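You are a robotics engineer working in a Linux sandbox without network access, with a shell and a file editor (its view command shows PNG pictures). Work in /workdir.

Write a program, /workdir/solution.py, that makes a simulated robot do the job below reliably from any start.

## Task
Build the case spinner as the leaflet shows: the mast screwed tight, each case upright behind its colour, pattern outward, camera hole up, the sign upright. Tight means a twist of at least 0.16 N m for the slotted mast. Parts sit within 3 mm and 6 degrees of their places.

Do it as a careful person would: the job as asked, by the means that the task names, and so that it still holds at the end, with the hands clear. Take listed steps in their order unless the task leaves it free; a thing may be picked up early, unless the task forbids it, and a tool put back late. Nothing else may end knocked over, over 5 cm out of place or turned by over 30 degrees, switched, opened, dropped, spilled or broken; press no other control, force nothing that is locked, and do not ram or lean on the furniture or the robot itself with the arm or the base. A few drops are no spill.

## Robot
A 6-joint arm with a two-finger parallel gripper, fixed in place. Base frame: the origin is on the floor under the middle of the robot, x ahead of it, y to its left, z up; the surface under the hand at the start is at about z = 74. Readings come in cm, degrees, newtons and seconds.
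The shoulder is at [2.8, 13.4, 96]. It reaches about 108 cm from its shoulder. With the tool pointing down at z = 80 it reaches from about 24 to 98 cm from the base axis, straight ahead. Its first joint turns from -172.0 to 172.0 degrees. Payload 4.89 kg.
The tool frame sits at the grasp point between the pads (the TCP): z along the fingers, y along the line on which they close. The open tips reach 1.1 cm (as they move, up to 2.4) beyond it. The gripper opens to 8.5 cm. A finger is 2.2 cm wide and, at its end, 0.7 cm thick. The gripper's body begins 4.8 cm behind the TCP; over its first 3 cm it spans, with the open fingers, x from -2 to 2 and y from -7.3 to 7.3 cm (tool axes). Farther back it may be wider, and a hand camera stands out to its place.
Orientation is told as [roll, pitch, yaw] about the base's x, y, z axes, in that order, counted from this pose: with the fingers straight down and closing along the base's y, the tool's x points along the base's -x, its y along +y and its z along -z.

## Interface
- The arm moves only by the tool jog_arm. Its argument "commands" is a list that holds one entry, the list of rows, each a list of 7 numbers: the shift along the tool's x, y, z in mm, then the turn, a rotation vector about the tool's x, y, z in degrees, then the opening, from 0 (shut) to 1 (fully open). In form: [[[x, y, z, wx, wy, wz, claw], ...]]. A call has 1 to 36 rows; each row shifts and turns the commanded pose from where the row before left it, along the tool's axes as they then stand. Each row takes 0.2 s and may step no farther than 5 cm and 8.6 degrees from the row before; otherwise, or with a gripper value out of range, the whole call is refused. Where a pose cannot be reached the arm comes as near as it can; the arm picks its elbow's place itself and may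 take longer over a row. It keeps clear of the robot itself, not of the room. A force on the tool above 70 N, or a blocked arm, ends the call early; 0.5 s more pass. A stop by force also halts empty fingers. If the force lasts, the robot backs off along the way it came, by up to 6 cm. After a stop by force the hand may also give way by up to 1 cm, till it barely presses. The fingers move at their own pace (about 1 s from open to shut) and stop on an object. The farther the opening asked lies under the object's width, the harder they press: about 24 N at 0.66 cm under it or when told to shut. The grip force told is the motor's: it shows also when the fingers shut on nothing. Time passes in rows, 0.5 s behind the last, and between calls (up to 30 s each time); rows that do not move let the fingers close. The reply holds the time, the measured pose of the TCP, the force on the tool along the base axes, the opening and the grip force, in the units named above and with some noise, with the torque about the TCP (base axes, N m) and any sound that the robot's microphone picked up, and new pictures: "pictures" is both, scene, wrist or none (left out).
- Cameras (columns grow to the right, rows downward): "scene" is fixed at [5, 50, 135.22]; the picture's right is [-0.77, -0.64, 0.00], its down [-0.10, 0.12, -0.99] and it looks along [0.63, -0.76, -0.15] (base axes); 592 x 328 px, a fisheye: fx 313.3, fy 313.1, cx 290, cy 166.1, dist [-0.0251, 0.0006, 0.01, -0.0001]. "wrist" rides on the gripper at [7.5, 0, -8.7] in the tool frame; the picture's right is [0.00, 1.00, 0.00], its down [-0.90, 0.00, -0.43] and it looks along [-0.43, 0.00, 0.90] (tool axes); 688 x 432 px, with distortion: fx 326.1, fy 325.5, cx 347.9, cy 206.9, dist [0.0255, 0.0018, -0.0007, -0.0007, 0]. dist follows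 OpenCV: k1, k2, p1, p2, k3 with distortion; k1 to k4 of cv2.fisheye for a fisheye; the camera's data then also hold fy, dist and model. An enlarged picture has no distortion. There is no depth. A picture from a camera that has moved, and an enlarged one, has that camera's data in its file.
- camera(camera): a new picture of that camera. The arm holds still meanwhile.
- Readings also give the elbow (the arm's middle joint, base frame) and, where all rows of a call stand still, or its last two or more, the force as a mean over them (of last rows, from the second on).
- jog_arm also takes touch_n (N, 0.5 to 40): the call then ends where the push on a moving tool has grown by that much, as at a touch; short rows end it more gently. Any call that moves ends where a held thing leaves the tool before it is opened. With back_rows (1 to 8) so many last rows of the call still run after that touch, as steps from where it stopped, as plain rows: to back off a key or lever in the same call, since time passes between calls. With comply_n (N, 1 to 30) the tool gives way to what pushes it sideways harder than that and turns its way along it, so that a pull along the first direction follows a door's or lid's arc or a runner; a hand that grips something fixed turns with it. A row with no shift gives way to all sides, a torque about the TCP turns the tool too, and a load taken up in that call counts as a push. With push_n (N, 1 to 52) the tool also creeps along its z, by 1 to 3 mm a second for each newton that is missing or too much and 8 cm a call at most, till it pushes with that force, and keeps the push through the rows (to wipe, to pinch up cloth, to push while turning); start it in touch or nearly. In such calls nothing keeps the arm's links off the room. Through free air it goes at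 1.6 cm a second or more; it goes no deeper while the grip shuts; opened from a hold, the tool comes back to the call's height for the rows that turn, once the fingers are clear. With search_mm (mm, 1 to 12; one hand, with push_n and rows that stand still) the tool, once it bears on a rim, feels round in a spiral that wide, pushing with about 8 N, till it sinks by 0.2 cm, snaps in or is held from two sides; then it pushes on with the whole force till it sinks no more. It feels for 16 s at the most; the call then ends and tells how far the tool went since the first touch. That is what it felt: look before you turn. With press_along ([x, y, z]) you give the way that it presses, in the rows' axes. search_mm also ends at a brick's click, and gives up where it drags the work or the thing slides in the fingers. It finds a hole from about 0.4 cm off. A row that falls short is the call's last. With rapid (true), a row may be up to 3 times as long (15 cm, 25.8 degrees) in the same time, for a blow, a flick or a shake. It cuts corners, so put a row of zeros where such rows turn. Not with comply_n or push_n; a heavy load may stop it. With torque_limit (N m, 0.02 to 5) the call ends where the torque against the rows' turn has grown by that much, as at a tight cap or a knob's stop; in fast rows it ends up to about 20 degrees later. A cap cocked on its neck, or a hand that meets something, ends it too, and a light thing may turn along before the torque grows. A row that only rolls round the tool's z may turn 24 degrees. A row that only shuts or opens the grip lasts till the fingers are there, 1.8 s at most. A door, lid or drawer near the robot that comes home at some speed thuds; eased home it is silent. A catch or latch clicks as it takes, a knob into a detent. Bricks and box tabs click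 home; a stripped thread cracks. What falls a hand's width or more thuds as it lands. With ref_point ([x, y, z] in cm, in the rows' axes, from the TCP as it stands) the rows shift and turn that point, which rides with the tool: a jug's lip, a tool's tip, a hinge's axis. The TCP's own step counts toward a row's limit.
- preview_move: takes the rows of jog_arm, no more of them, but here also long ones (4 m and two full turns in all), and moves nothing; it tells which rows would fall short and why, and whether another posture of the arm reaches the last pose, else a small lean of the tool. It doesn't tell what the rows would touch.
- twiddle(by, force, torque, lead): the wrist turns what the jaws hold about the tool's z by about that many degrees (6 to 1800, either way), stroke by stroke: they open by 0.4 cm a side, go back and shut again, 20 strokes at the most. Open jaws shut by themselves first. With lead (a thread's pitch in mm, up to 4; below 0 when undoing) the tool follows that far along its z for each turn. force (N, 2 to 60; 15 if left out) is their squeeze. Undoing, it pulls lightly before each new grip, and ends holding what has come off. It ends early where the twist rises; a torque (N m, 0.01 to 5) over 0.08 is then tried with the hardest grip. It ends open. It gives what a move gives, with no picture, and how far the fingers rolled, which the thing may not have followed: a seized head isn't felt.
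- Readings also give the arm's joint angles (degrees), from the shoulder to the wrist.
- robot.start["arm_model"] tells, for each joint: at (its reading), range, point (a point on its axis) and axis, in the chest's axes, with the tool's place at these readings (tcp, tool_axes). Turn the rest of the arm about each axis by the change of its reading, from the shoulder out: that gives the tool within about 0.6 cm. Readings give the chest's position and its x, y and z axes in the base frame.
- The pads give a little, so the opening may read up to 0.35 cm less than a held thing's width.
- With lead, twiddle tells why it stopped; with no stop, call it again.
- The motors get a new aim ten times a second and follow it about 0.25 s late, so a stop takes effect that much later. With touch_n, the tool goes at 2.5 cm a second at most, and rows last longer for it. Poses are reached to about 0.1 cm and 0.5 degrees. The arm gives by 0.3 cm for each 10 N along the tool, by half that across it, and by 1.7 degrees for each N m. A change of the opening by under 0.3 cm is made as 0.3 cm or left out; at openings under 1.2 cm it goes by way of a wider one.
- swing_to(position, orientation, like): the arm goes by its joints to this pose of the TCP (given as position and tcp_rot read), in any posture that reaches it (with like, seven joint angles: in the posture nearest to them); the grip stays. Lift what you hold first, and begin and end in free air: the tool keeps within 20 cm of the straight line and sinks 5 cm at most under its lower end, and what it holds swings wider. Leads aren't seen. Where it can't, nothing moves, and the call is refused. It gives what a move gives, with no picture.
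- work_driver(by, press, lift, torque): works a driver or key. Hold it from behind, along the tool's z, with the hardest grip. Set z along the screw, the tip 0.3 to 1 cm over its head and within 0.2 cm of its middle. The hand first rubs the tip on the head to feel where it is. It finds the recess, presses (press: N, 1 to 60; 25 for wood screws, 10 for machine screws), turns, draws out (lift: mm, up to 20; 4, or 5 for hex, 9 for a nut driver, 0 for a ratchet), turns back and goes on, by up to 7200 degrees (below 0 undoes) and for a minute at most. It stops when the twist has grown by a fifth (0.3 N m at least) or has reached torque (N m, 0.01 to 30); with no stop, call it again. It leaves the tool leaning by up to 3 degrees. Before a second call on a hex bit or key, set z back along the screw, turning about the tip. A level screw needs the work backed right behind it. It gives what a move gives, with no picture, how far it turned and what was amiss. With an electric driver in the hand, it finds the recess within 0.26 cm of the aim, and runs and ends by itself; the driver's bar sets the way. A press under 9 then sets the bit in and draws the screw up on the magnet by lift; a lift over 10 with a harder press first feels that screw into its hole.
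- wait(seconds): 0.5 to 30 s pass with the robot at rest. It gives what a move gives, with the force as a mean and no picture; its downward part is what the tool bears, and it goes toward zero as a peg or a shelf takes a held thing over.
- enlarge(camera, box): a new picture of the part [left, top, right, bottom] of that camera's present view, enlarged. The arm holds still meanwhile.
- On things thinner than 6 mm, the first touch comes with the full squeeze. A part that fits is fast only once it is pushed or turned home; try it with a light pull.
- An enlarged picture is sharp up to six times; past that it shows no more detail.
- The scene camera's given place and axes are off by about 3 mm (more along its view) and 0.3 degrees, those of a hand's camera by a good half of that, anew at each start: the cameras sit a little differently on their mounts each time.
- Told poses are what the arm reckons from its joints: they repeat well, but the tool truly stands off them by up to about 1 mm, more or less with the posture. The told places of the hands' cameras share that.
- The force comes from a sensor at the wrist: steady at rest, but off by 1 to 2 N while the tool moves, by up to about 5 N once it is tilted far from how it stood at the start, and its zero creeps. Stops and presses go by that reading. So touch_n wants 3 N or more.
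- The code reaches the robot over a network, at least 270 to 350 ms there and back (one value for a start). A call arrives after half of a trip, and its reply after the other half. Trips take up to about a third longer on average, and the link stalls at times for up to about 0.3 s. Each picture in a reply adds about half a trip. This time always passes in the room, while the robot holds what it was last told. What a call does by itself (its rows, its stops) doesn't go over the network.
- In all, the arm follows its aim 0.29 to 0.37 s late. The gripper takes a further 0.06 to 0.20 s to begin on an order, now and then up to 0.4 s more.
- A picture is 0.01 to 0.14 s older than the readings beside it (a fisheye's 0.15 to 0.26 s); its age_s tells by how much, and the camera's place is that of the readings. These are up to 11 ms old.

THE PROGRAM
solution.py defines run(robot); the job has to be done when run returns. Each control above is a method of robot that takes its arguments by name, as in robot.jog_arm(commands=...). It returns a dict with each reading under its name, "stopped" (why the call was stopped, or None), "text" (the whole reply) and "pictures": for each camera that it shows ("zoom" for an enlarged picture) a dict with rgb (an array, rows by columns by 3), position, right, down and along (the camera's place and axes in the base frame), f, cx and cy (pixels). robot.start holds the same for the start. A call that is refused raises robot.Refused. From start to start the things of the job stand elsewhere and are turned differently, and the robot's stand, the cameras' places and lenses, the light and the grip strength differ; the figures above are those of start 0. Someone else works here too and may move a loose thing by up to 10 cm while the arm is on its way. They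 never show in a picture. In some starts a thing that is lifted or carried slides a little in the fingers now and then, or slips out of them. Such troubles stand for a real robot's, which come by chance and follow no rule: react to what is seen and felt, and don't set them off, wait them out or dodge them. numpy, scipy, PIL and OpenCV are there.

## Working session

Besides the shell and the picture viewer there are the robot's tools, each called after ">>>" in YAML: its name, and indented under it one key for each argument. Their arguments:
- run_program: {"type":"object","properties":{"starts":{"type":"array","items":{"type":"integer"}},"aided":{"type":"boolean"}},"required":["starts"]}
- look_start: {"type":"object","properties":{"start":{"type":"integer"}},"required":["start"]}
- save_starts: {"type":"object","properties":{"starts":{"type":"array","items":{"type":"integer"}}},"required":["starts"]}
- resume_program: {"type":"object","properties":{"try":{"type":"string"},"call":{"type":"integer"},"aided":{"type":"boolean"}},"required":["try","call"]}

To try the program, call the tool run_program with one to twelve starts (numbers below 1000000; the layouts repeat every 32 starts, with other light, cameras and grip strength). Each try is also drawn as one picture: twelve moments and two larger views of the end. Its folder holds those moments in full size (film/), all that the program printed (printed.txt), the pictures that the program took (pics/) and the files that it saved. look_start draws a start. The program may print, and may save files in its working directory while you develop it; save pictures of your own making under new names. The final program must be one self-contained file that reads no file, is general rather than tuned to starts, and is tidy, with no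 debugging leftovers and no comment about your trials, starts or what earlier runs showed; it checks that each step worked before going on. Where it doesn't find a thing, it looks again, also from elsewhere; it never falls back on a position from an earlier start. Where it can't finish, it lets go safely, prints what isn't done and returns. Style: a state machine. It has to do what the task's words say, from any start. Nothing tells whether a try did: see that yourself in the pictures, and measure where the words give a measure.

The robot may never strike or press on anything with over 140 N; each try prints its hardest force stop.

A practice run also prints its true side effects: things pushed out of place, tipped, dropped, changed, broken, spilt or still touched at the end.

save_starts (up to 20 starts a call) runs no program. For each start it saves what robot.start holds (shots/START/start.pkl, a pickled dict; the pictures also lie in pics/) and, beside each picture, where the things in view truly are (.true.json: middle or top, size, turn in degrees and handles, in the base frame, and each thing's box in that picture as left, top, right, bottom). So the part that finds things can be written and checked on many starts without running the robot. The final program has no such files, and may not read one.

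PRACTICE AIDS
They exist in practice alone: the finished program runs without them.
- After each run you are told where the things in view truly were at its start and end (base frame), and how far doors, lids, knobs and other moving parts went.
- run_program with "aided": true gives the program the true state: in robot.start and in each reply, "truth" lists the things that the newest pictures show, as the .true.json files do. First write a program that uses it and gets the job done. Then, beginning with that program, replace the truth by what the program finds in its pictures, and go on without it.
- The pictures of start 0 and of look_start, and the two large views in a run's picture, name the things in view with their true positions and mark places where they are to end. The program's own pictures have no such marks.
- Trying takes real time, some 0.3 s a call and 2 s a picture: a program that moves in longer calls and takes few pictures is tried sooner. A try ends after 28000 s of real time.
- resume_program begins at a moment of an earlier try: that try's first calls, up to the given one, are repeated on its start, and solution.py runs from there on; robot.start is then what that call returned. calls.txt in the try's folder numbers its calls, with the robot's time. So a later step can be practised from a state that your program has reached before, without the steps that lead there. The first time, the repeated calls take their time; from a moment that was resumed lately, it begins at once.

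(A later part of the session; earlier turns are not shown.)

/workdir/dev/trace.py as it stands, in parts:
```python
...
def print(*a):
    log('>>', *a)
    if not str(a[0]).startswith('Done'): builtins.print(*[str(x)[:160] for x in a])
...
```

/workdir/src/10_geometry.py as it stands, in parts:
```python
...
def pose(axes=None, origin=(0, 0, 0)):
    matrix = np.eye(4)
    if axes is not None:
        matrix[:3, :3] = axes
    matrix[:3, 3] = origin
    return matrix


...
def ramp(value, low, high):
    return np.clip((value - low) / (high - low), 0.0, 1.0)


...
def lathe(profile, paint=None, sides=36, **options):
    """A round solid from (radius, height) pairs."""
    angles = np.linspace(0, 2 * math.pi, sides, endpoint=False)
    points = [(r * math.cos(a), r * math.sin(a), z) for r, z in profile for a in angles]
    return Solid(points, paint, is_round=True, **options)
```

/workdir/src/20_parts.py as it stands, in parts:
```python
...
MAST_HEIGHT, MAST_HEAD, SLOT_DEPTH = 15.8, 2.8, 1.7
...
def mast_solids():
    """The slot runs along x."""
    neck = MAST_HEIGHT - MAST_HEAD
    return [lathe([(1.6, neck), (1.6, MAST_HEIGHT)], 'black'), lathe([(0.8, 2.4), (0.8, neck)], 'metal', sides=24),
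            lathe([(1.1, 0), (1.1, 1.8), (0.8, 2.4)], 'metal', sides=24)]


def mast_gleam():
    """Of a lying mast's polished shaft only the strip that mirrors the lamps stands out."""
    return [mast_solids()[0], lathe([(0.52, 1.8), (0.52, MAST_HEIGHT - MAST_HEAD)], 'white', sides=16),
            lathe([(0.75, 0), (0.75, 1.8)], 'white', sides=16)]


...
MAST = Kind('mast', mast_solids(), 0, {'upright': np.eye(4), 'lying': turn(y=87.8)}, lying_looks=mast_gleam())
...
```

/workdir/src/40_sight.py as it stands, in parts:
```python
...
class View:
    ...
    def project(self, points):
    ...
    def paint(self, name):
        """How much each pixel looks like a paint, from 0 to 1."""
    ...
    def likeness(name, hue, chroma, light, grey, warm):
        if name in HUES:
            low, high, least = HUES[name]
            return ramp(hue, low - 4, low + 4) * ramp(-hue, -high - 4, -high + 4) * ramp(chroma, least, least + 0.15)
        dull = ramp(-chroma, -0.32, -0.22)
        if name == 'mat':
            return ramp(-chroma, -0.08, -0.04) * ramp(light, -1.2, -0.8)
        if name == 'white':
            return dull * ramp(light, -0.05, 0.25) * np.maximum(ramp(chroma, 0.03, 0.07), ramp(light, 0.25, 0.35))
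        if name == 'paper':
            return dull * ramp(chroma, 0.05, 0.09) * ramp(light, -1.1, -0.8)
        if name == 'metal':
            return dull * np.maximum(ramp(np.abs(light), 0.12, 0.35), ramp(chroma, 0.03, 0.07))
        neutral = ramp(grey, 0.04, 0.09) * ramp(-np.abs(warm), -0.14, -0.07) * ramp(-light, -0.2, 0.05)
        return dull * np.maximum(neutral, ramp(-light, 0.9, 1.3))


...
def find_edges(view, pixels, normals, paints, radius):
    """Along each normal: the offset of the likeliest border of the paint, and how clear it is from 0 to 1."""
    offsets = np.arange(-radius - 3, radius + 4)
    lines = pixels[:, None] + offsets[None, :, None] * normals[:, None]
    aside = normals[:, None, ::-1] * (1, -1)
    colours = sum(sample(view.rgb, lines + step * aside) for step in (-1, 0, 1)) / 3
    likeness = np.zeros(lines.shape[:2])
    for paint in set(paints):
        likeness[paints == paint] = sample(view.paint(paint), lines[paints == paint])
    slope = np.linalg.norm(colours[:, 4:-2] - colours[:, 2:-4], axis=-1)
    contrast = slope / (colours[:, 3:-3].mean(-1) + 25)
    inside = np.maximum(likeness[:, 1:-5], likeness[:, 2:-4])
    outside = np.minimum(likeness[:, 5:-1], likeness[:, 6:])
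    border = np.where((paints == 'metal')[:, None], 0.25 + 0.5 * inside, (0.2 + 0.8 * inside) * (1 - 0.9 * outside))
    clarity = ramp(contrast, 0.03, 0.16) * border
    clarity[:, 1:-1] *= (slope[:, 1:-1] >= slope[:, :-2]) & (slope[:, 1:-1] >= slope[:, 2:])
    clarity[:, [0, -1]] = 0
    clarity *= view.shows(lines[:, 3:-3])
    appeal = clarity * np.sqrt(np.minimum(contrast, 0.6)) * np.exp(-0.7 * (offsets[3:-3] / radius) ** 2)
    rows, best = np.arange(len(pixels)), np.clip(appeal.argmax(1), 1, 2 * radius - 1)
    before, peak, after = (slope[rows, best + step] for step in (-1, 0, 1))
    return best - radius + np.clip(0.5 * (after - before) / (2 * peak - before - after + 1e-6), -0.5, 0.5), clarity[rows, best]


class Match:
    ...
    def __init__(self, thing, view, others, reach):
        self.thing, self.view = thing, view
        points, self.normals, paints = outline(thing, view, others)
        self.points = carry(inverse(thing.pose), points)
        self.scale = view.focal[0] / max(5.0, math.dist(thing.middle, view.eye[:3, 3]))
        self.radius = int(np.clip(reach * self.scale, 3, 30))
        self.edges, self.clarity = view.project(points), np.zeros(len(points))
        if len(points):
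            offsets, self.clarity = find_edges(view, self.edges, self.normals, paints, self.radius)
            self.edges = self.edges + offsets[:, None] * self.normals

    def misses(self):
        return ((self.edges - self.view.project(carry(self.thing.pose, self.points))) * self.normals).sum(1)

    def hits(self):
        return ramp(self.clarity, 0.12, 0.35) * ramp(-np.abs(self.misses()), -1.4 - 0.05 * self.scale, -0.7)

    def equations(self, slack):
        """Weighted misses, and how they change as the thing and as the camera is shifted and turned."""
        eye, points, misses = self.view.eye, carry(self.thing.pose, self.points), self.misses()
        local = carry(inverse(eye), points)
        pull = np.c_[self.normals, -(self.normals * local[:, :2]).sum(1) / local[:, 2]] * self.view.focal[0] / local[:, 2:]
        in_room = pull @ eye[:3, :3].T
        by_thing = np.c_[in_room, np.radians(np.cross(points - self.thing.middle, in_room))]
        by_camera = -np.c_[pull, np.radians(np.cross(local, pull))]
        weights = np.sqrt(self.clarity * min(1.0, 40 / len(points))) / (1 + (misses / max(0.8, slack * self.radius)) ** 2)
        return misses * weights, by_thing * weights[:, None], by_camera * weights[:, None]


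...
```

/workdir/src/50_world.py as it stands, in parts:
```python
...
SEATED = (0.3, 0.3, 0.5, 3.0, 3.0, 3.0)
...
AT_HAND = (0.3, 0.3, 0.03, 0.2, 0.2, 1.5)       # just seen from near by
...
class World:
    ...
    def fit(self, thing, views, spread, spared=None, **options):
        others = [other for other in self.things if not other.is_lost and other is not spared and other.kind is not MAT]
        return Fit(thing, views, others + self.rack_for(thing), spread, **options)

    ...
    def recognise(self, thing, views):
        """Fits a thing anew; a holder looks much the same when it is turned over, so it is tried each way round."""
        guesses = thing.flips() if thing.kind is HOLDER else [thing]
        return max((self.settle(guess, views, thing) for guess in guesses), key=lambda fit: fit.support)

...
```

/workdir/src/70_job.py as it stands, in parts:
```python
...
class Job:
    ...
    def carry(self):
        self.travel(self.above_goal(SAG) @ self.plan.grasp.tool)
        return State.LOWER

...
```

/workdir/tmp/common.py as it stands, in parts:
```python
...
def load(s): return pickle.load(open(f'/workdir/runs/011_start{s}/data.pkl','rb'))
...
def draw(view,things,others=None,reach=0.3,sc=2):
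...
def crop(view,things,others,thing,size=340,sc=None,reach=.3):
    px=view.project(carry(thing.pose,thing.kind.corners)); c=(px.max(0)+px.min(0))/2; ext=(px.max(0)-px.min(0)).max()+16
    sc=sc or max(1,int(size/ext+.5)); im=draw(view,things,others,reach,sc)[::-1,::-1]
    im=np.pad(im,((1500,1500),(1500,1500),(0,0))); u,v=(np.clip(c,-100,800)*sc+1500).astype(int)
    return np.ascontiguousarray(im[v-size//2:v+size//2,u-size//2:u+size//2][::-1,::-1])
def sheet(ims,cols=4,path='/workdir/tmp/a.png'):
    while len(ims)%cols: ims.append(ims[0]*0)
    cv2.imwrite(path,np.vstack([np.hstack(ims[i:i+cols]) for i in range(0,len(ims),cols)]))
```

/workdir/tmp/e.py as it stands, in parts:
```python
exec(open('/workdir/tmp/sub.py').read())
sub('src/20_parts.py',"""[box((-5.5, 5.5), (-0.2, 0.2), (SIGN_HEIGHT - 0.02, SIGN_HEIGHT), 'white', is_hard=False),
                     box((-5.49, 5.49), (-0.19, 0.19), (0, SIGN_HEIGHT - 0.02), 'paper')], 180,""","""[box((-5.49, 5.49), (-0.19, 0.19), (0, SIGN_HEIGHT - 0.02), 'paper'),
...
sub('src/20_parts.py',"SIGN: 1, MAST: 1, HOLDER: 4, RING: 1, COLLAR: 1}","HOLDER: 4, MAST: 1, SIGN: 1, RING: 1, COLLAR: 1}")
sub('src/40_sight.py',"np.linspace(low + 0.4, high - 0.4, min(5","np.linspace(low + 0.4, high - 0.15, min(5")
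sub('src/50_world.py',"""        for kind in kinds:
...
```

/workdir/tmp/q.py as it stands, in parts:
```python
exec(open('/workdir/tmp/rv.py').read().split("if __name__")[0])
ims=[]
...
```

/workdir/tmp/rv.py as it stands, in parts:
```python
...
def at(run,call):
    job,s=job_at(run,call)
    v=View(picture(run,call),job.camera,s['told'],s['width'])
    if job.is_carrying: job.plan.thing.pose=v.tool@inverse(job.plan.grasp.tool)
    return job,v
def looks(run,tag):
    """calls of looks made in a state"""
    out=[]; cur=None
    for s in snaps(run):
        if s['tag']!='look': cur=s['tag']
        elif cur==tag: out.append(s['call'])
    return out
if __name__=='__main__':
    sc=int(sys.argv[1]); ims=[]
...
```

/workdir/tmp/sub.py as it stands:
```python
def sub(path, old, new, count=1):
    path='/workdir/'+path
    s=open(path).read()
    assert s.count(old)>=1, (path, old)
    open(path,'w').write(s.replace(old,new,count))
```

```bash
cd /workdir && python tmp/st.py 015 | cut -c1-420; grep -n "mast" runs/015_start99/log.txt | head -30 | cut -c1-200
```

```text
== 015_start105
collar c4.0 @77 h1.51 h1.49 h0.53 h1.27 g96: SLID .69 d=[.91 .01 -.18] r=[-. -3. -.] true[-.06 .18 -.04]22 !!LOWER: the collar cannot be put in as it is held !!RECOVER: there is no place to set the collar down
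END t=238 cpu=25 setbacks=13
== 015_start109
holder green c1.5 @166 g174: SLID .90 d=[.01 -.02 -.25] r=[-.9 -.5 -.2] true[. -.01 -.12]1 h0.03 s=.72 [-.07 -.01 -.41] [-.9 -.1 -.8]
holder orange c2.3 W @214 h-0.02 s=.67 [.07 .26 -.42] [2. -.4 -.6] s=.59 [.02 .12 -.17] [1.2 -.1 .1]
orange case c0.8 @300 g309:true[.23 -.49 -1.39]92 g311:true[.25 -.43 -1.33]90 h3.82 g314:true[.26 -.53 -1.3]90 h3.83 g316:true[.24 -.46 -1.38]90 h3.83 g319:true[.26 -.47 -1.38]90 h3.76 g321:true[.24 -.47 -1.39]90 g323:true[.23 -.47 -1.41]90 h3.72 g326:true[.23 -.47 -1.34]91 h3.77 g328:true[.27 -.47 -1.36]91 g330:true[.27 -.56 -1.35]91 h3.79 g333:true[.25 -.52 -1.32]90 h3.80 g335:true[.27 -.5 -1.39]90 g337:true[.28 -.
blue case c0.9 @450 g460:true[-.02 -.37 .04]91 g462:true[.01 -.36 -.05]90 h0.12 s=.85 [-.06 -. .01] [-.6 -.1 .1]
sign c0.5 @476 h1.56 h1.54 h1.51 h1.52 h0.08 s=.86 [.34 -.05 -.04] [-. .4 -1.9] s=.78 [.36 -.03 .04] [-.1 .2 -1.9] s=.78 [.36 -.03 .04] [-.1 .2 -1.9] s=.78 [.36 -.03 -.96] [-.1 .2 -1.9] s=.78 [.36 -.03 -2.45] [-.1 .2 -1.9] s=.21 [.36 -.21 -.64] [1.7 1.7 -3.6] !!CHECK: the sign in the slot is not as it should be gone?516] collar s=0.21 s=.26 [-.12 .17 .02] [.1 -.2 .] s=.11 [.02 -.01 -.12] [-.1 -.1 .] s=.06 [.26 -.58 -
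END t=1557 cpu=88 setbacks=10
== 015_start112
disc c0.4 @53 g61: SLID .90 d=[-. . .68] r=[-. -.2 1.7] true[.03 .01 .71]0 h0.03 s=.90 [. -.02 -.01] [-.1 .1 -.4]
blue case c3.8 @307 !!TAKE: the blue case slipped out of the fingers !!SEARCH: the blue case cannot be found
END t=1150 cpu=75 setbacks=10
== 015_start122
collar c3.1 @77 h0.90 g90: SLID .85 d=[1.72 -.03 -1.22] r=[-.3 -11.1 -1.8] true[.06 -.06 -.07]3 !!LOWER: the collar cannot be put in as it is held !!RECOVER: there is no place to set the collar down
END t=225 cpu=26 setbacks=13
== 015_start123
collar c3.2 @77 h0.86 g90: SLID .89 d=[1.52 .03 -1.17] r=[-.3 -9.8 .1] true[.09 .04 -.12]0 !!LOWER: the collar cannot be put in as it is held !!RECOVER: there is no place to set the collar down
END t=225 cpu=24 setbacks=13
== 015_start125
collar c3.3 @77 h0.88 g90: SLID .83 d=[1.52 .02 -1.13] r=[-.2 -1.3 -.2] true[-.03 -.01 -.09]1 !!LOWER: the collar cannot be put in as it is held !!RECOVER: there is no place to set the collar down
END t=234 cpu=25 setbacks=13
== 015_start98
ring c3.1 @28 h-0.01 s=.80 [-. .02 .02] [.1 . .] gone?49] mast s=0.34
DETOUR mast c1.7 !!REACH: the mast is not where it was
DETOUR mast c1.7
DETOUR mast c2.0
DETOUR mast c2.1
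DETOUR mast c2.2
DETOUR mast c2.3
DETOUR mast c2.4
DETOUR mast c2.5
DETOUR mast c2.6
DETOUR mast c2.7
END t=714 cpu=52 setbacks=10
== 015_start99
DETOUR mast c1.7 @101 !!TAKE: the mast is not between the fingers
DETOUR mast c2.0 @124 h-0.04
DETOUR mast c2.1 @143
DETOUR mast c2.3 @165
DETOUR mast c2.4 @187
DETOUR mast c2.7 @209
DETOUR mast c2.7 @231
DETOUR mast c2.7 @253
DETOUR mast c2.8 @275
DETOUR mast c2.9 @297
DETOUR mast c3.2 @319
END t=770 cpu=41 setbacks=10
70:  plan DETOUR mast cost=1.7 from [68.42 -3.85 76.2 ] lying att=[  5.35 -16.33  18.24] to att=[  8.6 -14.9  30. ] tcp=[-1.66  0.   10.35] w=1.6 open=3.6
72:  fit[101] mast SEATED s=0.52 n=174 d=[-0.    0.02  0.08] r=[0.2 0.7 0. ] err [ 0.18 -0.06 -0.11] tilt 88.5/88
76:  fit[105] mast AT_HAND s=0.40 n=183 d=[ 0.   -0.09 -0.02] r=[-0.5  0.  -0. ] err [ 0.09 -0.11 -0.03] tilt 87.9/88
77:>> Trouble in state TAKE: the mast is not between the fingers
86:  plan DETOUR mast cost=2.0 from [68.41 -3.85 76.18] lying att=[ 0.82 -2.04 18.53] to att=[ 1.1  -1.91 30.  ] tcp=[-1.46  0.   11.  ] w=1.6 open=3.6
88:  fit[124] mast SEATED s=0.55 n=171 d=[0.05 0.01 0.07] r=[0.1 0.5 0. ] err [ 0.15 -0.01 -0.14] tilt 88.3/88
92:  fit[127] mast AT_HAND s=0.52 n=192 d=[ 0.    0.06 -0.04] r=[ 0.2  0.1 -0. ] err [ 0.03 -0.01 -0.04] tilt 87.9/88
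102:  plan DETOUR mast cost=2.1 from [56.73 43.6  76.2 ] lying att=[-16.4   28.41  30.  ] to att=[ 27.5  -47.63  30.  ] tcp=[-1.63  0.    7.94] w=1.6 open=3.6
104:  fit[143] mast SEATED s=0.67 n=187 d=[0.23 0.01 0.01] r=[ 0.1 -0.2  0. ] err [ 0.09 -0.06 -0.22] tilt 87.6/88
108:  fit[147] mast AT_HAND s=0.28 n=139 d=[-0.01 -0.03 -0.27] r=[0.1 0.  0. ] err [-0.14 -0.24 -0.02] tilt 87.8/88
109:>> Trouble in state TAKE: the mast is not between the fingers
118:  plan DETOUR mast cost=2.3 from [56.85 43.74 76.18] lying att=[-16.21  28.52  29.8 ] to att=[ 27.5  -47.63  30.  ] tcp=[-1.63  0.    9.44] w=1.6 open=3.6
120:  fit[165] mast SEATED s=0.70 n=189 d=[ 0.17  0.01 -0.01] r=[0.1 0.1 0. ] err [ 0.07 -0.09 -0.2 ] tilt 87.9/88
124:  fit[169] mast AT_HAND s=0.32 n=179 d=[-0.   -0.01  0.  ] r=[-0.1  0.   0. ] err [ 0.08 -0.09 -0.02] tilt 87.8/88
125:>> Trouble in state TAKE: the mast is not between the fingers
134:  plan DETOUR mast cost=2.4 from [56.83 43.74 76.18] lying att=[-16.2   28.53  29.78] to att=[ 27.5  -47.63  30.  ] tcp=[-1.63  0.    6.44] w=1.6 open=3.6
136:  fit[187] mast SEATED s=0.61 n=188 d=[0.17 0.   0.03] r=[0. 0. 0.] err [ 0.11 -0.08 -0.2 ] tilt 87.8/88
140:  fit[191] mast AT_HAND s=0.24 n=125 d=[-0.01 -0.12 -0.24] r=[-1.7  0.   0. ] err [-0.19 -0.12 -0.02] tilt 87.8/88
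141:>> Trouble in state TAKE: the mast is not between the fingers
150:  plan DETOUR mast cost=2.7 from [56.84 43.73 76.18] lying att=[-16.19  28.53  29.78] to att=[ 27.5  -47.63  30.  ] tcp=[-1.63  0.   10.94] w=1.6 open=3.6
152:  fit[209] mast SEATED s=0.73 n=186 d=[ 0.22  0.   -0.01] r=[ 0.  -0.2  0. ] err [ 0.07 -0.08 -0.21] tilt 87.6/88
156:  fit[213] mast AT_HAND s=0.38 n=204 d=[-0.   -0.03 -0.03] r=[-0.1  0.   0. ] err [ 0.06 -0.11 -0.02] tilt 87.8/88
157:>> Trouble in state TAKE: the mast is not between the fingers
166:  plan DETOUR mast cost=2.7 from [56.86 43.74 76.18] lying att=[-16.25  28.5   29.85] to att=[ 27.5  -47.63  30.  ] tcp=[-1.63  0.    5.14] w=1.6 open=3.6
168:  fit[231] mast SEATED s=0.61 n=191 d=[0.1  0.01 0.02] r=[0.1 0.1 0. ] err [ 0.1  -0.07 -0.12] tilt 87.9/88
172:  fit[235] mast AT_HAND s=0.32 n=114 d=[-0.01 -0.15 -0.19] r=[-2.4  0.   0. ] err [-0.19 -0.02 -0.02] tilt 87.8/88
173:>> Trouble in state TAKE: the mast is not between the fingers
182:  plan DETOUR mast cost=2.7 from [56.84 43.74 76.18] lying att=[-16.22  28.52  29.82] to att=[ 27.5  -47.63  30.  ] tcp=[-1.63  0.    7.94] w=1.6 open=3.6
184:  fit[253] mast SEATED s=0.67 n=186 d=[0.18 0.03 0.02] r=[ 0.1 -0.1  0. ] err [ 0.09 -0.07 -0.19] tilt 87.7/88
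188:  fit[257] mast AT_HAND s=0.27 n=138 d=[-0.01 -0.08 -0.26] r=[-1.5  0.   0. ] err [-0.22 -0.12 -0.02] tilt 87.8/88
```

```bash
cd /workdir && cat > tmp/q1.py <<'E'
exec(open('/workdir/tmp/rv.py').read().split("if __name__")[0])
print(looks('015_start98','reach')[:6], looks('015_start99','reach')[:8], looks('015_start99','take')[:5])
ims=[]
for run,call in [('015_start98',c) for c in looks('015_start98','reach')[2:4]]+[('015_start99',c) for c in looks('015_start99','reach')[-2:]+looks('015_start99','take')[-2:]]:
    job,v=at(run,call); im=draw(v,[],[],sc=1); cv2.putText(im,f'{run}:{call}',(5,20),0,0.6,(0,255,255),2); ims.append(im)
sheet(ims,2)
E
OMP_NUM_THREADS=1 python tmp/q1.py
```

```text
[26, 28, 51, 53, 75, 77] [26, 28, 51, 53, 75, 77, 99, 101] [32, 57, 81, 105, 127]
```

View /workdir/tmp/a.png

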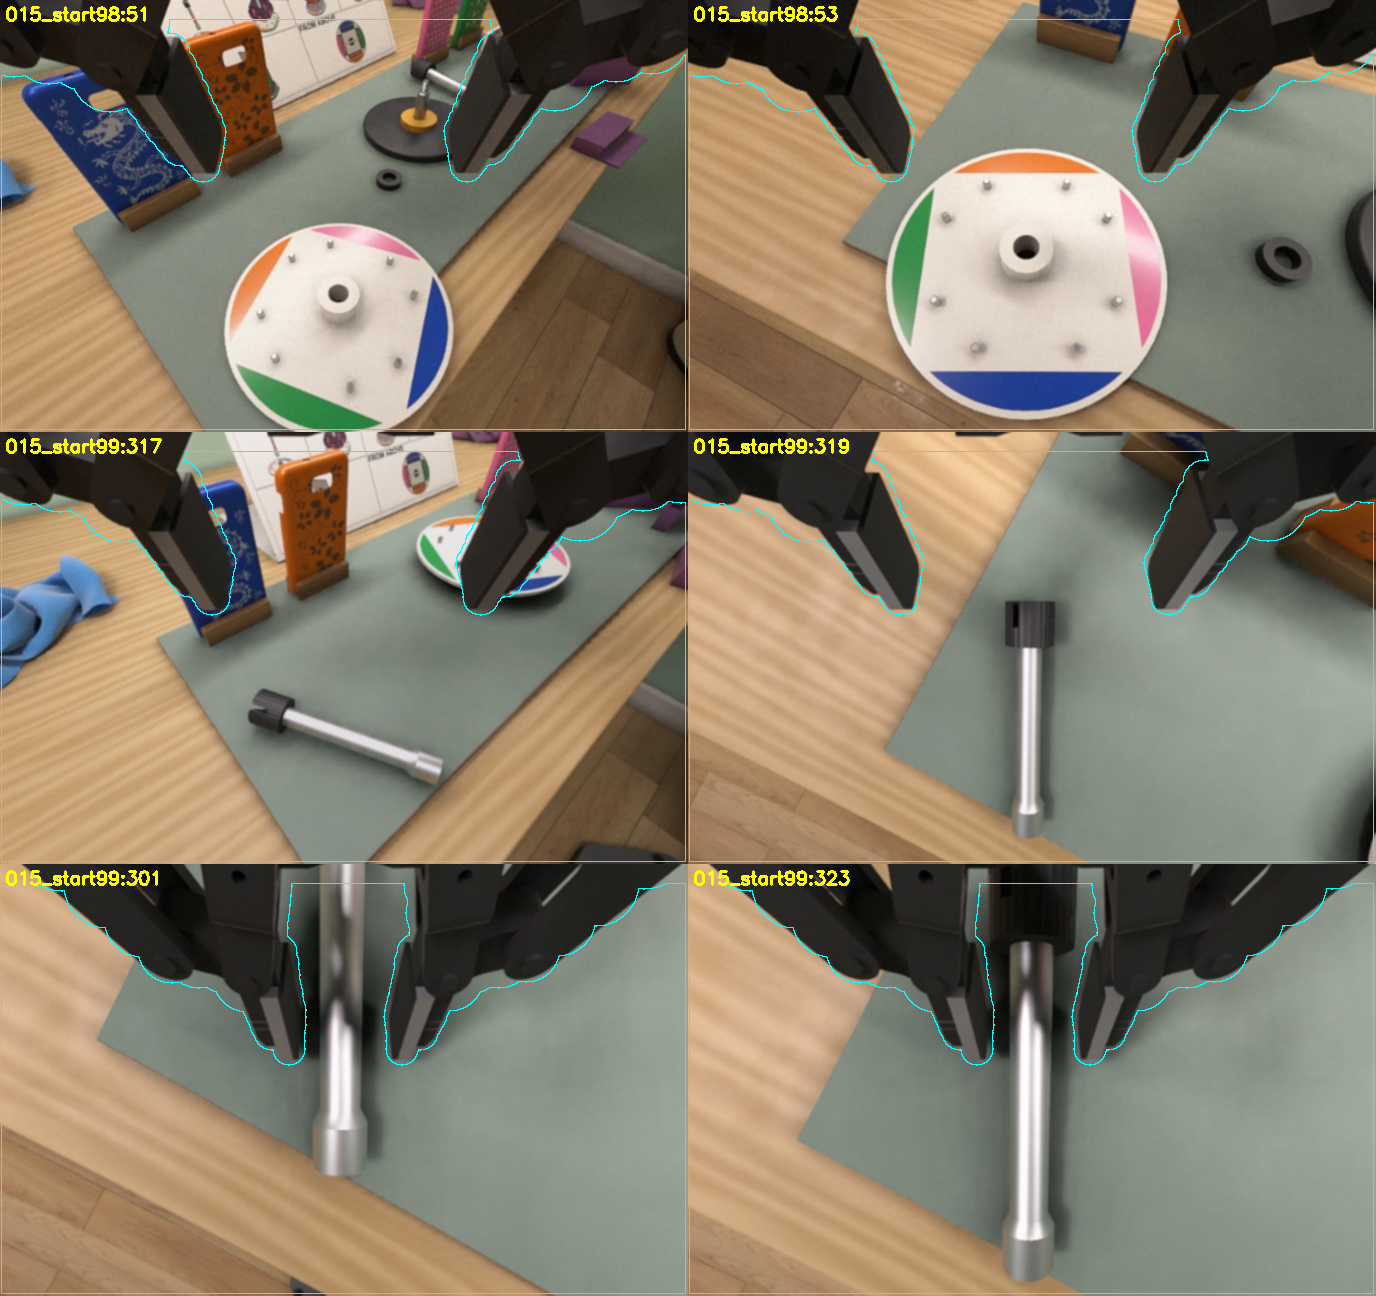

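```bash
cd /workdir && cat > tmp/q2.py <<'E'
exec(open('/workdir/tmp/rv.py').read().split("if __name__")[0])
ims=[]
L=[('015_start98',c) for c in looks('015_start98','reach')[6:8]]+[('015_start99',c) for c in [99,101,105,317,319,323]]
for run,call in L:
    job,v=at(run,call); m=[t for t in job.world.things if t.kind is MAST][0]
    px=v.project(carry(m.pose,m.kind.corners)); c=np.clip((px.max(0)+px.min(0))/2,(110,110),(688-110,432-110)).astype(int)
    cut=lambda a: cv2.resize(np.ascontiguousarray(a[c[1]-110:c[1]+110,c[0]-110:c[0]+110][::-1,::-1]),(220,220))
    v.paint('metal'); g=lambda a: cv2.cvtColor((np.clip(a,0,1)*255).astype(np.uint8),cv2.COLOR_GRAY2BGR)
    M=v.maps
    ims+= [cut(v.rgb.astype(np.uint8)[...,::-1]),cut(g(v.paint('metal'))),cut(g(ramp(M['grey'],0,.15)*ramp(-M['chroma'],-.32,-.22)))]
sheet(ims,6)
E
OMP_NUM_THREADS=1 python tmp/q2.py
```

```text
(no output)
```

View /workdir/tmp/a.png

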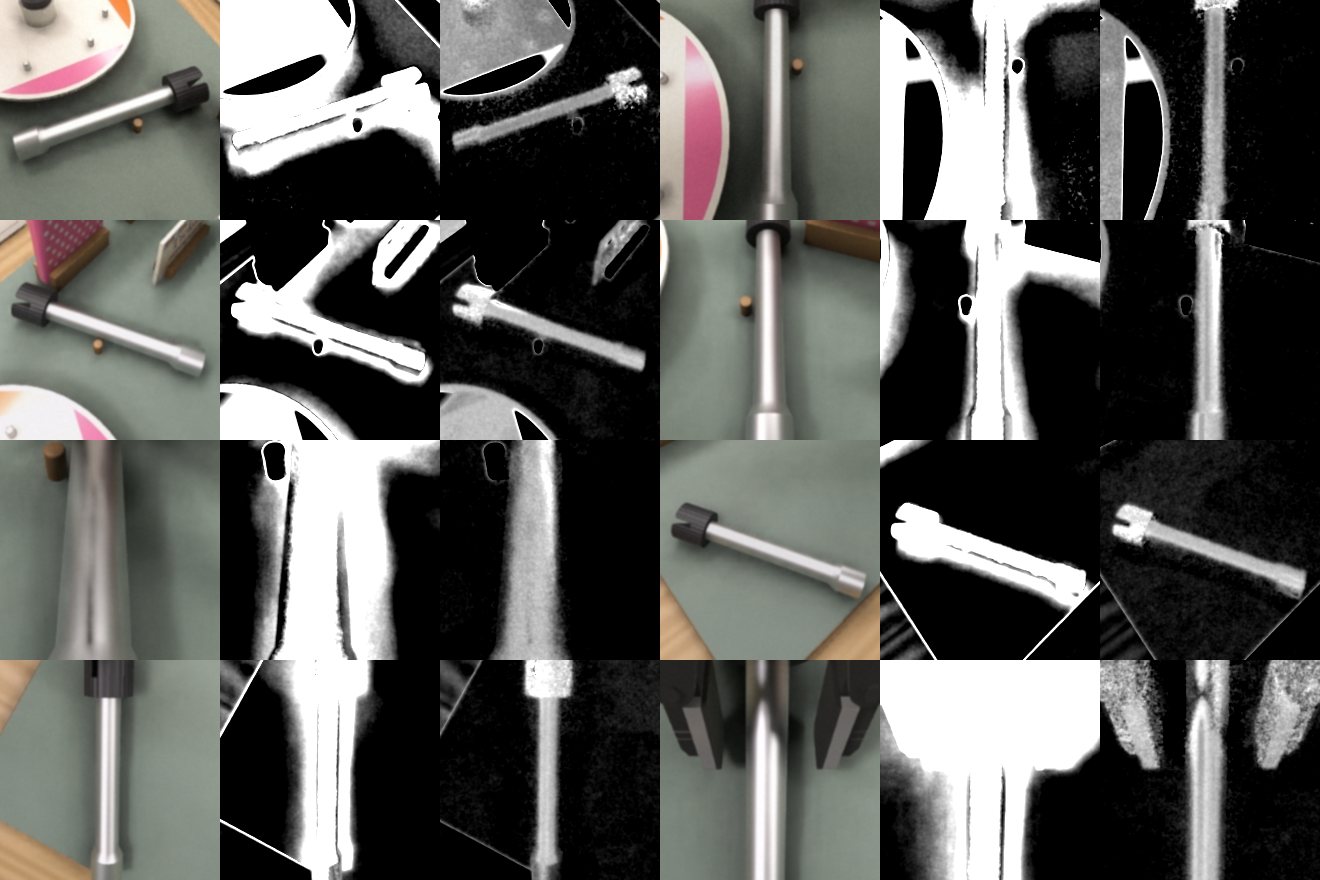

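```bash
cd /workdir && cp -r src tmp/src_015 && cat tmp/sub.py && python - <<'E'
exec(open('/workdir/tmp/sub.py').read())
sub('src/20_parts.py','''    """Of a lying mast's polished shaft only the strip that mirrors the lamps stands out."""
    return [mast_solids()[0], lathe([(0.52, 1.8), (0.52, MAST_HEIGHT - MAST_HEAD)], 'white', sides=16),
            lathe([(0.75, 0), (0.75, 1.8)], 'white', sides=16)]''','''    """Of a lying mast's polished shaft only the strip that does not mirror the mat stands out."""
    return [mast_solids()[0], lathe([(0.62, 1.8), (0.62, MAST_HEIGHT - MAST_HEAD)], 'gleam', sides=16),
            lathe([(0.85, 0), (0.85, 1.8)], 'gleam', sides=16)]''')
sub('src/40_sight.py','''        if name == 'metal':
''','''        if name == 'gleam':
            return dull * ramp(grey, 0.02, 0.08)
        if name == 'metal':
''')
sub('src/40_sight.py','''    slope = np.linalg.norm(colours[:, 4:-2]''','''    colours[paints == 'gleam'] = 100 + 60 * likeness[paints == 'gleam', :, None]
    slope = np.linalg.norm(colours[:, 4:-2]''')
E
cat > tmp/q3.py <<'E'
exec(open('/workdir/tmp/rv.py').read().split("if __name__")[0])
ims=[]
R98=looks('015_start98','reach')[6:]; R99=looks('015_start99','reach')[6:]; T99=looks('015_start99','take')[3:]
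for run,pair in [('015_start98',R98[i:i+2]) for i in (0,2,4)]+[('015_start99',R99[i:i+2]) for i in (0,4,8)]:
    job,v1=at(run,pair[1]); _,v0=at(run,pair[0]); m=[t for t in job.world.things if t.kind is MAST][0]; m.is_lost=False
    f=job.world.recognise(m,[v0,v1]); s1=job.world.fit(f.thing,[v1],SEATED,m,reaches=(0.2,)).support
    print(run,pair,round(f.support,2),round(s1,2),m.middle,f.thing.middle,f.pose[:3,2])
    ims+=[crop(v,[f.thing],[],f.thing,220) for v in (v0,v1)]
for c in T99:
    job,v=at('015_start99',c); m=job.plan.thing
    f=job.world.fit(m,[v],AT_HAND,reaches=(0.5,.25,.12)); print(c,round(f.support,2),f.count,f.thing.middle-m.middle)
    if len(ims)<18: ims.append(crop(v,[f.thing],[],f.thing,220,sc=1))
sheet(ims,6)
E
OMP_NUM_THREADS=1 python tmp/q3.py
```

```text
def sub(path, old, new, count=1):
    path='/workdir/'+path
    s=open(path).read()
    assert s.count(old)>=1, (path, old)
    open(path,'w').write(s.replace(old,new,count))
015_start98 [99, 101] 0.66 0.76 [76.51 -5.38 76.18] [76.5  -5.69 76.19] [ 0.99 -0.14  0.04]
015_start98 [129, 131] 0.61 0.7 [76.5  -5.8  76.21] [76.5  -5.72 76.19] [ 0.99 -0.14  0.04]
015_start98 [145, 147] 0.55 0.5 [76.47 -5.83 76.18] [76.5  -5.68 76.18] [ 0.99 -0.13  0.04]
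015_start99 [99, 101] 0.62 0.56 [68.42 -3.85 76.2 ] [68.36 -3.87 76.18] [0.95 0.32 0.04]
015_start99 [141, 143] 0.66 0.6 [56.73 43.6  76.2 ] [56.77 43.71 76.19] [0.87 0.5  0.04]
015_start99 [185, 187] 0.66 0.63 [56.83 43.74 76.18] [56.77 43.71 76.19] [0.87 0.5  0.04]
105 0.6 177 [-0.06  0.14 -0.01]
127 0.64 189 [-0.08  0.09 -0.01]
147 0.57 139 [-0.19 -0.15  0.  ]
169 0.48 179 [-0.01  0.07 -0.  ]
191 0.58 126 [-0.16 -0.15  0.  ]
213 0.55 202 [-0.05  0.04 -0.  ]
235 0.51 114 [-0.13 -0.17 -0.  ]
257 0.59 139 [-0.18 -0.14  0.  ]
279 0.49 178 [-0.02  0.06 -0.  ]
301 0.57 125 [-0.17 -0.13  0.  ]
323 0.55 205 [-0.15 -0.02 -0.  ]
```

View /workdir/tmp/a.png

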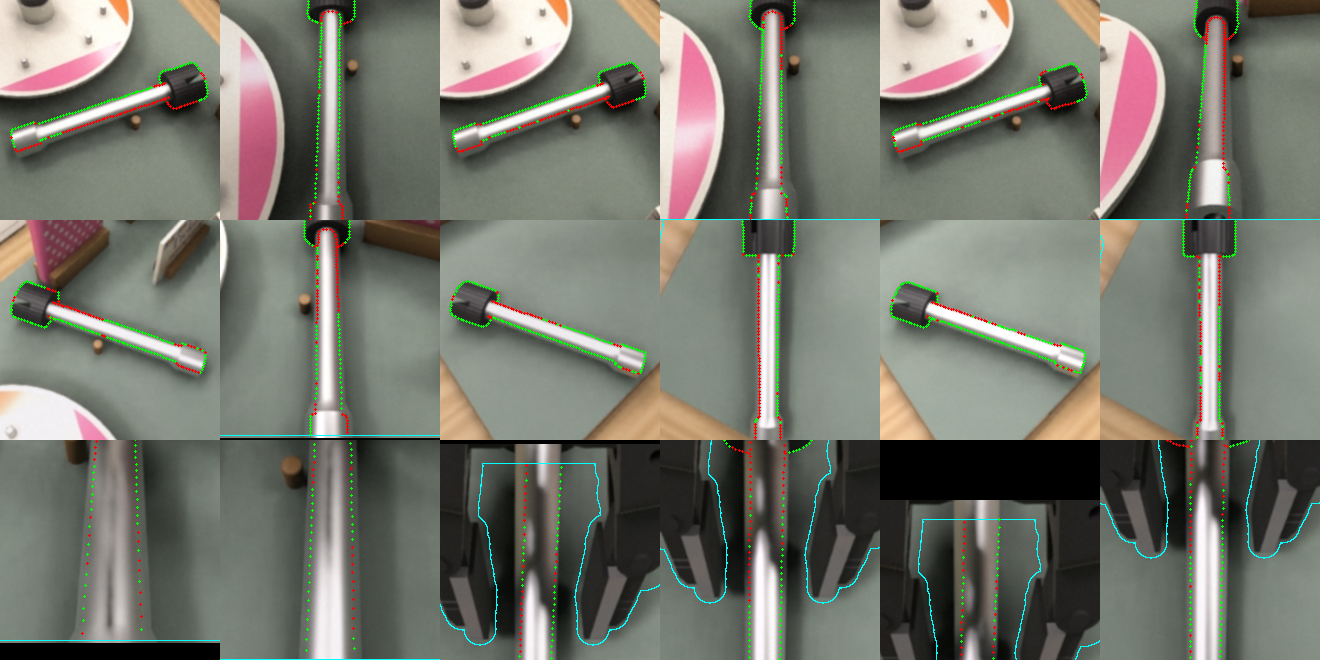

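```bash
cd /workdir && python - <<'E'
exec(open('/workdir/tmp/sub.py').read())
sub('src/40_sight.py','''        self.radius = int(np.clip(reach * self.scale, 3, 30))
''','''        self.play = 0.17 * self.scale * (paints == 'gleam')     # a gleam's width varies
        self.radius = int(np.clip(reach * self.scale, 3, 30) + self.play.max(initial=0))
''')
sub('src/40_sight.py','''ramp(-np.abs(self.misses()), -1.4''','''ramp(self.play - np.abs(self.misses()), -1.4''')
sub('src/40_sight.py','''        weights = np.sqrt(self.clarity * min(1.0, 40 / len(points))) / (1 + (misses / max(0.8, slack * self.radius)) ** 2)
''','''        leeway = max(0.8, slack * self.radius) + 2 * self.play
        weights = np.sqrt(self.clarity * min(1.0, 40 / len(points))) / (1 + (misses / leeway) ** 2) / (1 + self.play)
''')
E
OMP_NUM_THREADS=1 python tmp/q3.py; cat tmp/t7.py; grep -n "peg" runs/015_start125/log.txt | head -3
```

```text
015_start98 [99, 101] 0.84 0.85 [76.51 -5.38 76.18] [76.51 -5.68 76.18] [ 0.99 -0.14  0.04]
015_start98 [129, 131] 0.85 0.85 [76.5  -5.8  76.21] [76.51 -5.71 76.18] [ 0.99 -0.14  0.04]
015_start98 [145, 147] 0.8 0.78 [76.47 -5.83 76.18] [76.49 -5.71 76.18] [ 0.99 -0.14  0.04]
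015_start99 [99, 101] 0.85 0.82 [68.42 -3.85 76.2 ] [68.37 -3.87 76.18] [0.95 0.32 0.04]
015_start99 [141, 143] 0.91 0.91 [56.73 43.6  76.2 ] [56.76 43.73 76.19] [0.87 0.5  0.04]
015_start99 [185, 187] 0.91 0.9 [56.83 43.74 76.18] [56.77 43.72 76.18] [0.87 0.5  0.04]
105 0.83 178 [-0.05  0.14 -0.02]
127 0.85 190 [-0.07  0.1  -0.02]
147 0.91 139 [-0.17 -0.1   0.  ]
169 0.83 179 [-0.04  0.1   0.  ]
191 0.86 125 [-0.14 -0.1   0.  ]
213 0.81 202 [-0.06  0.07 -0.  ]
235 0.87 114 [-0.13 -0.12  0.  ]
257 0.87 139 [-0.16 -0.09  0.  ]
279 0.83 180 [-0.06  0.08  0.  ]
301 0.89 126 [-0.15 -0.11  0.  ]
323 0.85 204 [-0.04  0.07 -0.  ]
exec(open('/workdir/tmp/rv.py').read().split("if __name__")[0])
def replay(run):
    S=snaps(run); L=looks(run,'survey'); job=Job(Rb()); job.camera.mount=[s for s in S if s['tag']=='look'][0]['cam'][0]
    V=iter([View(picture(run,c),job.camera,x['told'],x['width']) for c in L for x in S if x['call']==c and x['tag']=='look'])
    job.look_from=lambda sights:[v for _,v in zip(sights,V)]
    job.survey(); return job
if __name__=='__main__':
  for d in sorted(p for a in sys.argv[1:] for p in glob.glob(f'/workdir/runs/{a}*')):
    run=d.split('/')[-1]; t0=time.process_time(); job=replay(run); W=job.world
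    ref,_=job_at(run,[s for s in snaps(run) if s['tag'] not in ('survey','look')][0]['call'],[s for s in snaps(run) if s['tag'] not in ('survey','look')][0]['tag']); o=[]
    for t in W.things:
        c=[x for x in ref.world.things if x.kind is t.kind]
        r=min(c,key=lambda x:math.dist(x.middle,t.middle)) if c else None
        if r is None or math.dist(r.middle,t.middle)>.3 or (t.kind.period==360 and gap(r.pose,t.pose)[1]>3): o.append(f'{t.kind.name}{t.middle.round(1)}{r and np.round(gap(r.pose,t.pose),1)}')
    print(run,[k.name for k in W.missing()],round(time.process_time()-t0),*o,flush=True)
```

```bash
cd /workdir && grep -h "^  slot" runs/01[2-5]*/log.txt | awk '{printf "%s/%s ", $2,$4}'; echo; grep -h -A0 "sign c" <(python tmp/st.py 014 all) | cut -c1-150; cat > tmp/q4.py <<'E'
import json,glob,numpy as np,math
for s in range(32):
    T={}
    for f in glob.glob(f'/workdir/shots/{s}/pics/*.true.json'):
        d=json.load(open(f)); d=d if isinstance(d,list) else d.get('things',d)
        for t in d: T[(t['name'],tuple(t['centre']))]=t
    foot=[t for t in T.values() if t['name']=='spinner foot'][0]['centre']
    o=[(t['name'][-6:],round(math.dist(t['centre'][:2],foot[:2]),1)) for t in T.values() if t['name'] in('small collar','case holder','slotted mast','wide bearing ring') and math.dist(t['centre'][:2],foot[:2])<(12.5 if 'collar' in t['name'] or 'ring' in t['name'] else 16 if 'holder' in t['name'] else 0)]
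    if o: print(s,o,end='; ')
E
python tmp/q4.py
```

```text
-85.9/-87.0 -81.5/-82.0 -78.2/-80.0 -89.8/-90.0 -82.4/-83.0 -81.5/-83.0 -82.4/-83.0 -80.5/-82.0 -80.1/-81.0 -81.9/-83.0 -88.7/-89.0 -81.6/-82.0 -81.4/-82.0 -80.5/-81.0 -81.7/-83.0 -82.4/-84.0 -82.6/-83.0 
sign c0.5 @304 h1.47 h0.07 s=.89 [-.03 .01 .01] [-. .1 -.1] gone?330] orange case s=0.28
--
sign c0.4 @388 g396: SLID .76 d=[1.16 .04 -.31] r=[-. -4.9 .2] true[-.05 -.03 -.1]0 g398: SLID .81 d=[-.38 -. .14] r=[.1 1.6 .] true[-.9 . .24]5 g400:
--
sign c0.4 @309 h0.08 s=.89 [-.09 .01 .12] [-.1 .3 .1] gone?331] blue case s=0.19 gone?331] orange case s=0.35 gone?337] blue case s=0.24 !!>> No longe
--
sign c0.4 @318 h0.13 s=.87 [-.04 -. .08] [-.1 . -.2] gone?340] pink case s=0.17 gone?340] green case s=0.11 gone?346] pink case s=0.23 gone?346] green
--
sign c0.5 @308 g316: SLID .72 d=[1.13 .02 .] r=[-. -7.6 .1] true[. .16 -.04]0 g318:true[-.86 .14 -.08]7 h0.32 s=.88 [-.33 .01 .01] [.1 -.1 -.1] s=.83 
--
sign c0.4 @317 h1.49 h0.08 s=.80 [-.09 . -.12] [.2 .4 -.3] gone?343] holder s=0.41 gone?343] blue case s=0.31 gone?343] pink case s=0.27 gone?343] ora
2 [('collar', 12.1)]; 4 [('collar', 11.6)]; Traceback (most recent call last):
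  File "/workdir/tmp/q4.py", line 7, in <module>
    foot=[t for t in T.values() if t['name']=='spinner foot'][0]['centre']
         ~~~~~~~~~~~~~~~~~~~~~~~~~~~~~~~~~~~~~~~~~~~~~~~~~~~~^^^
IndexError: list index out of range
```

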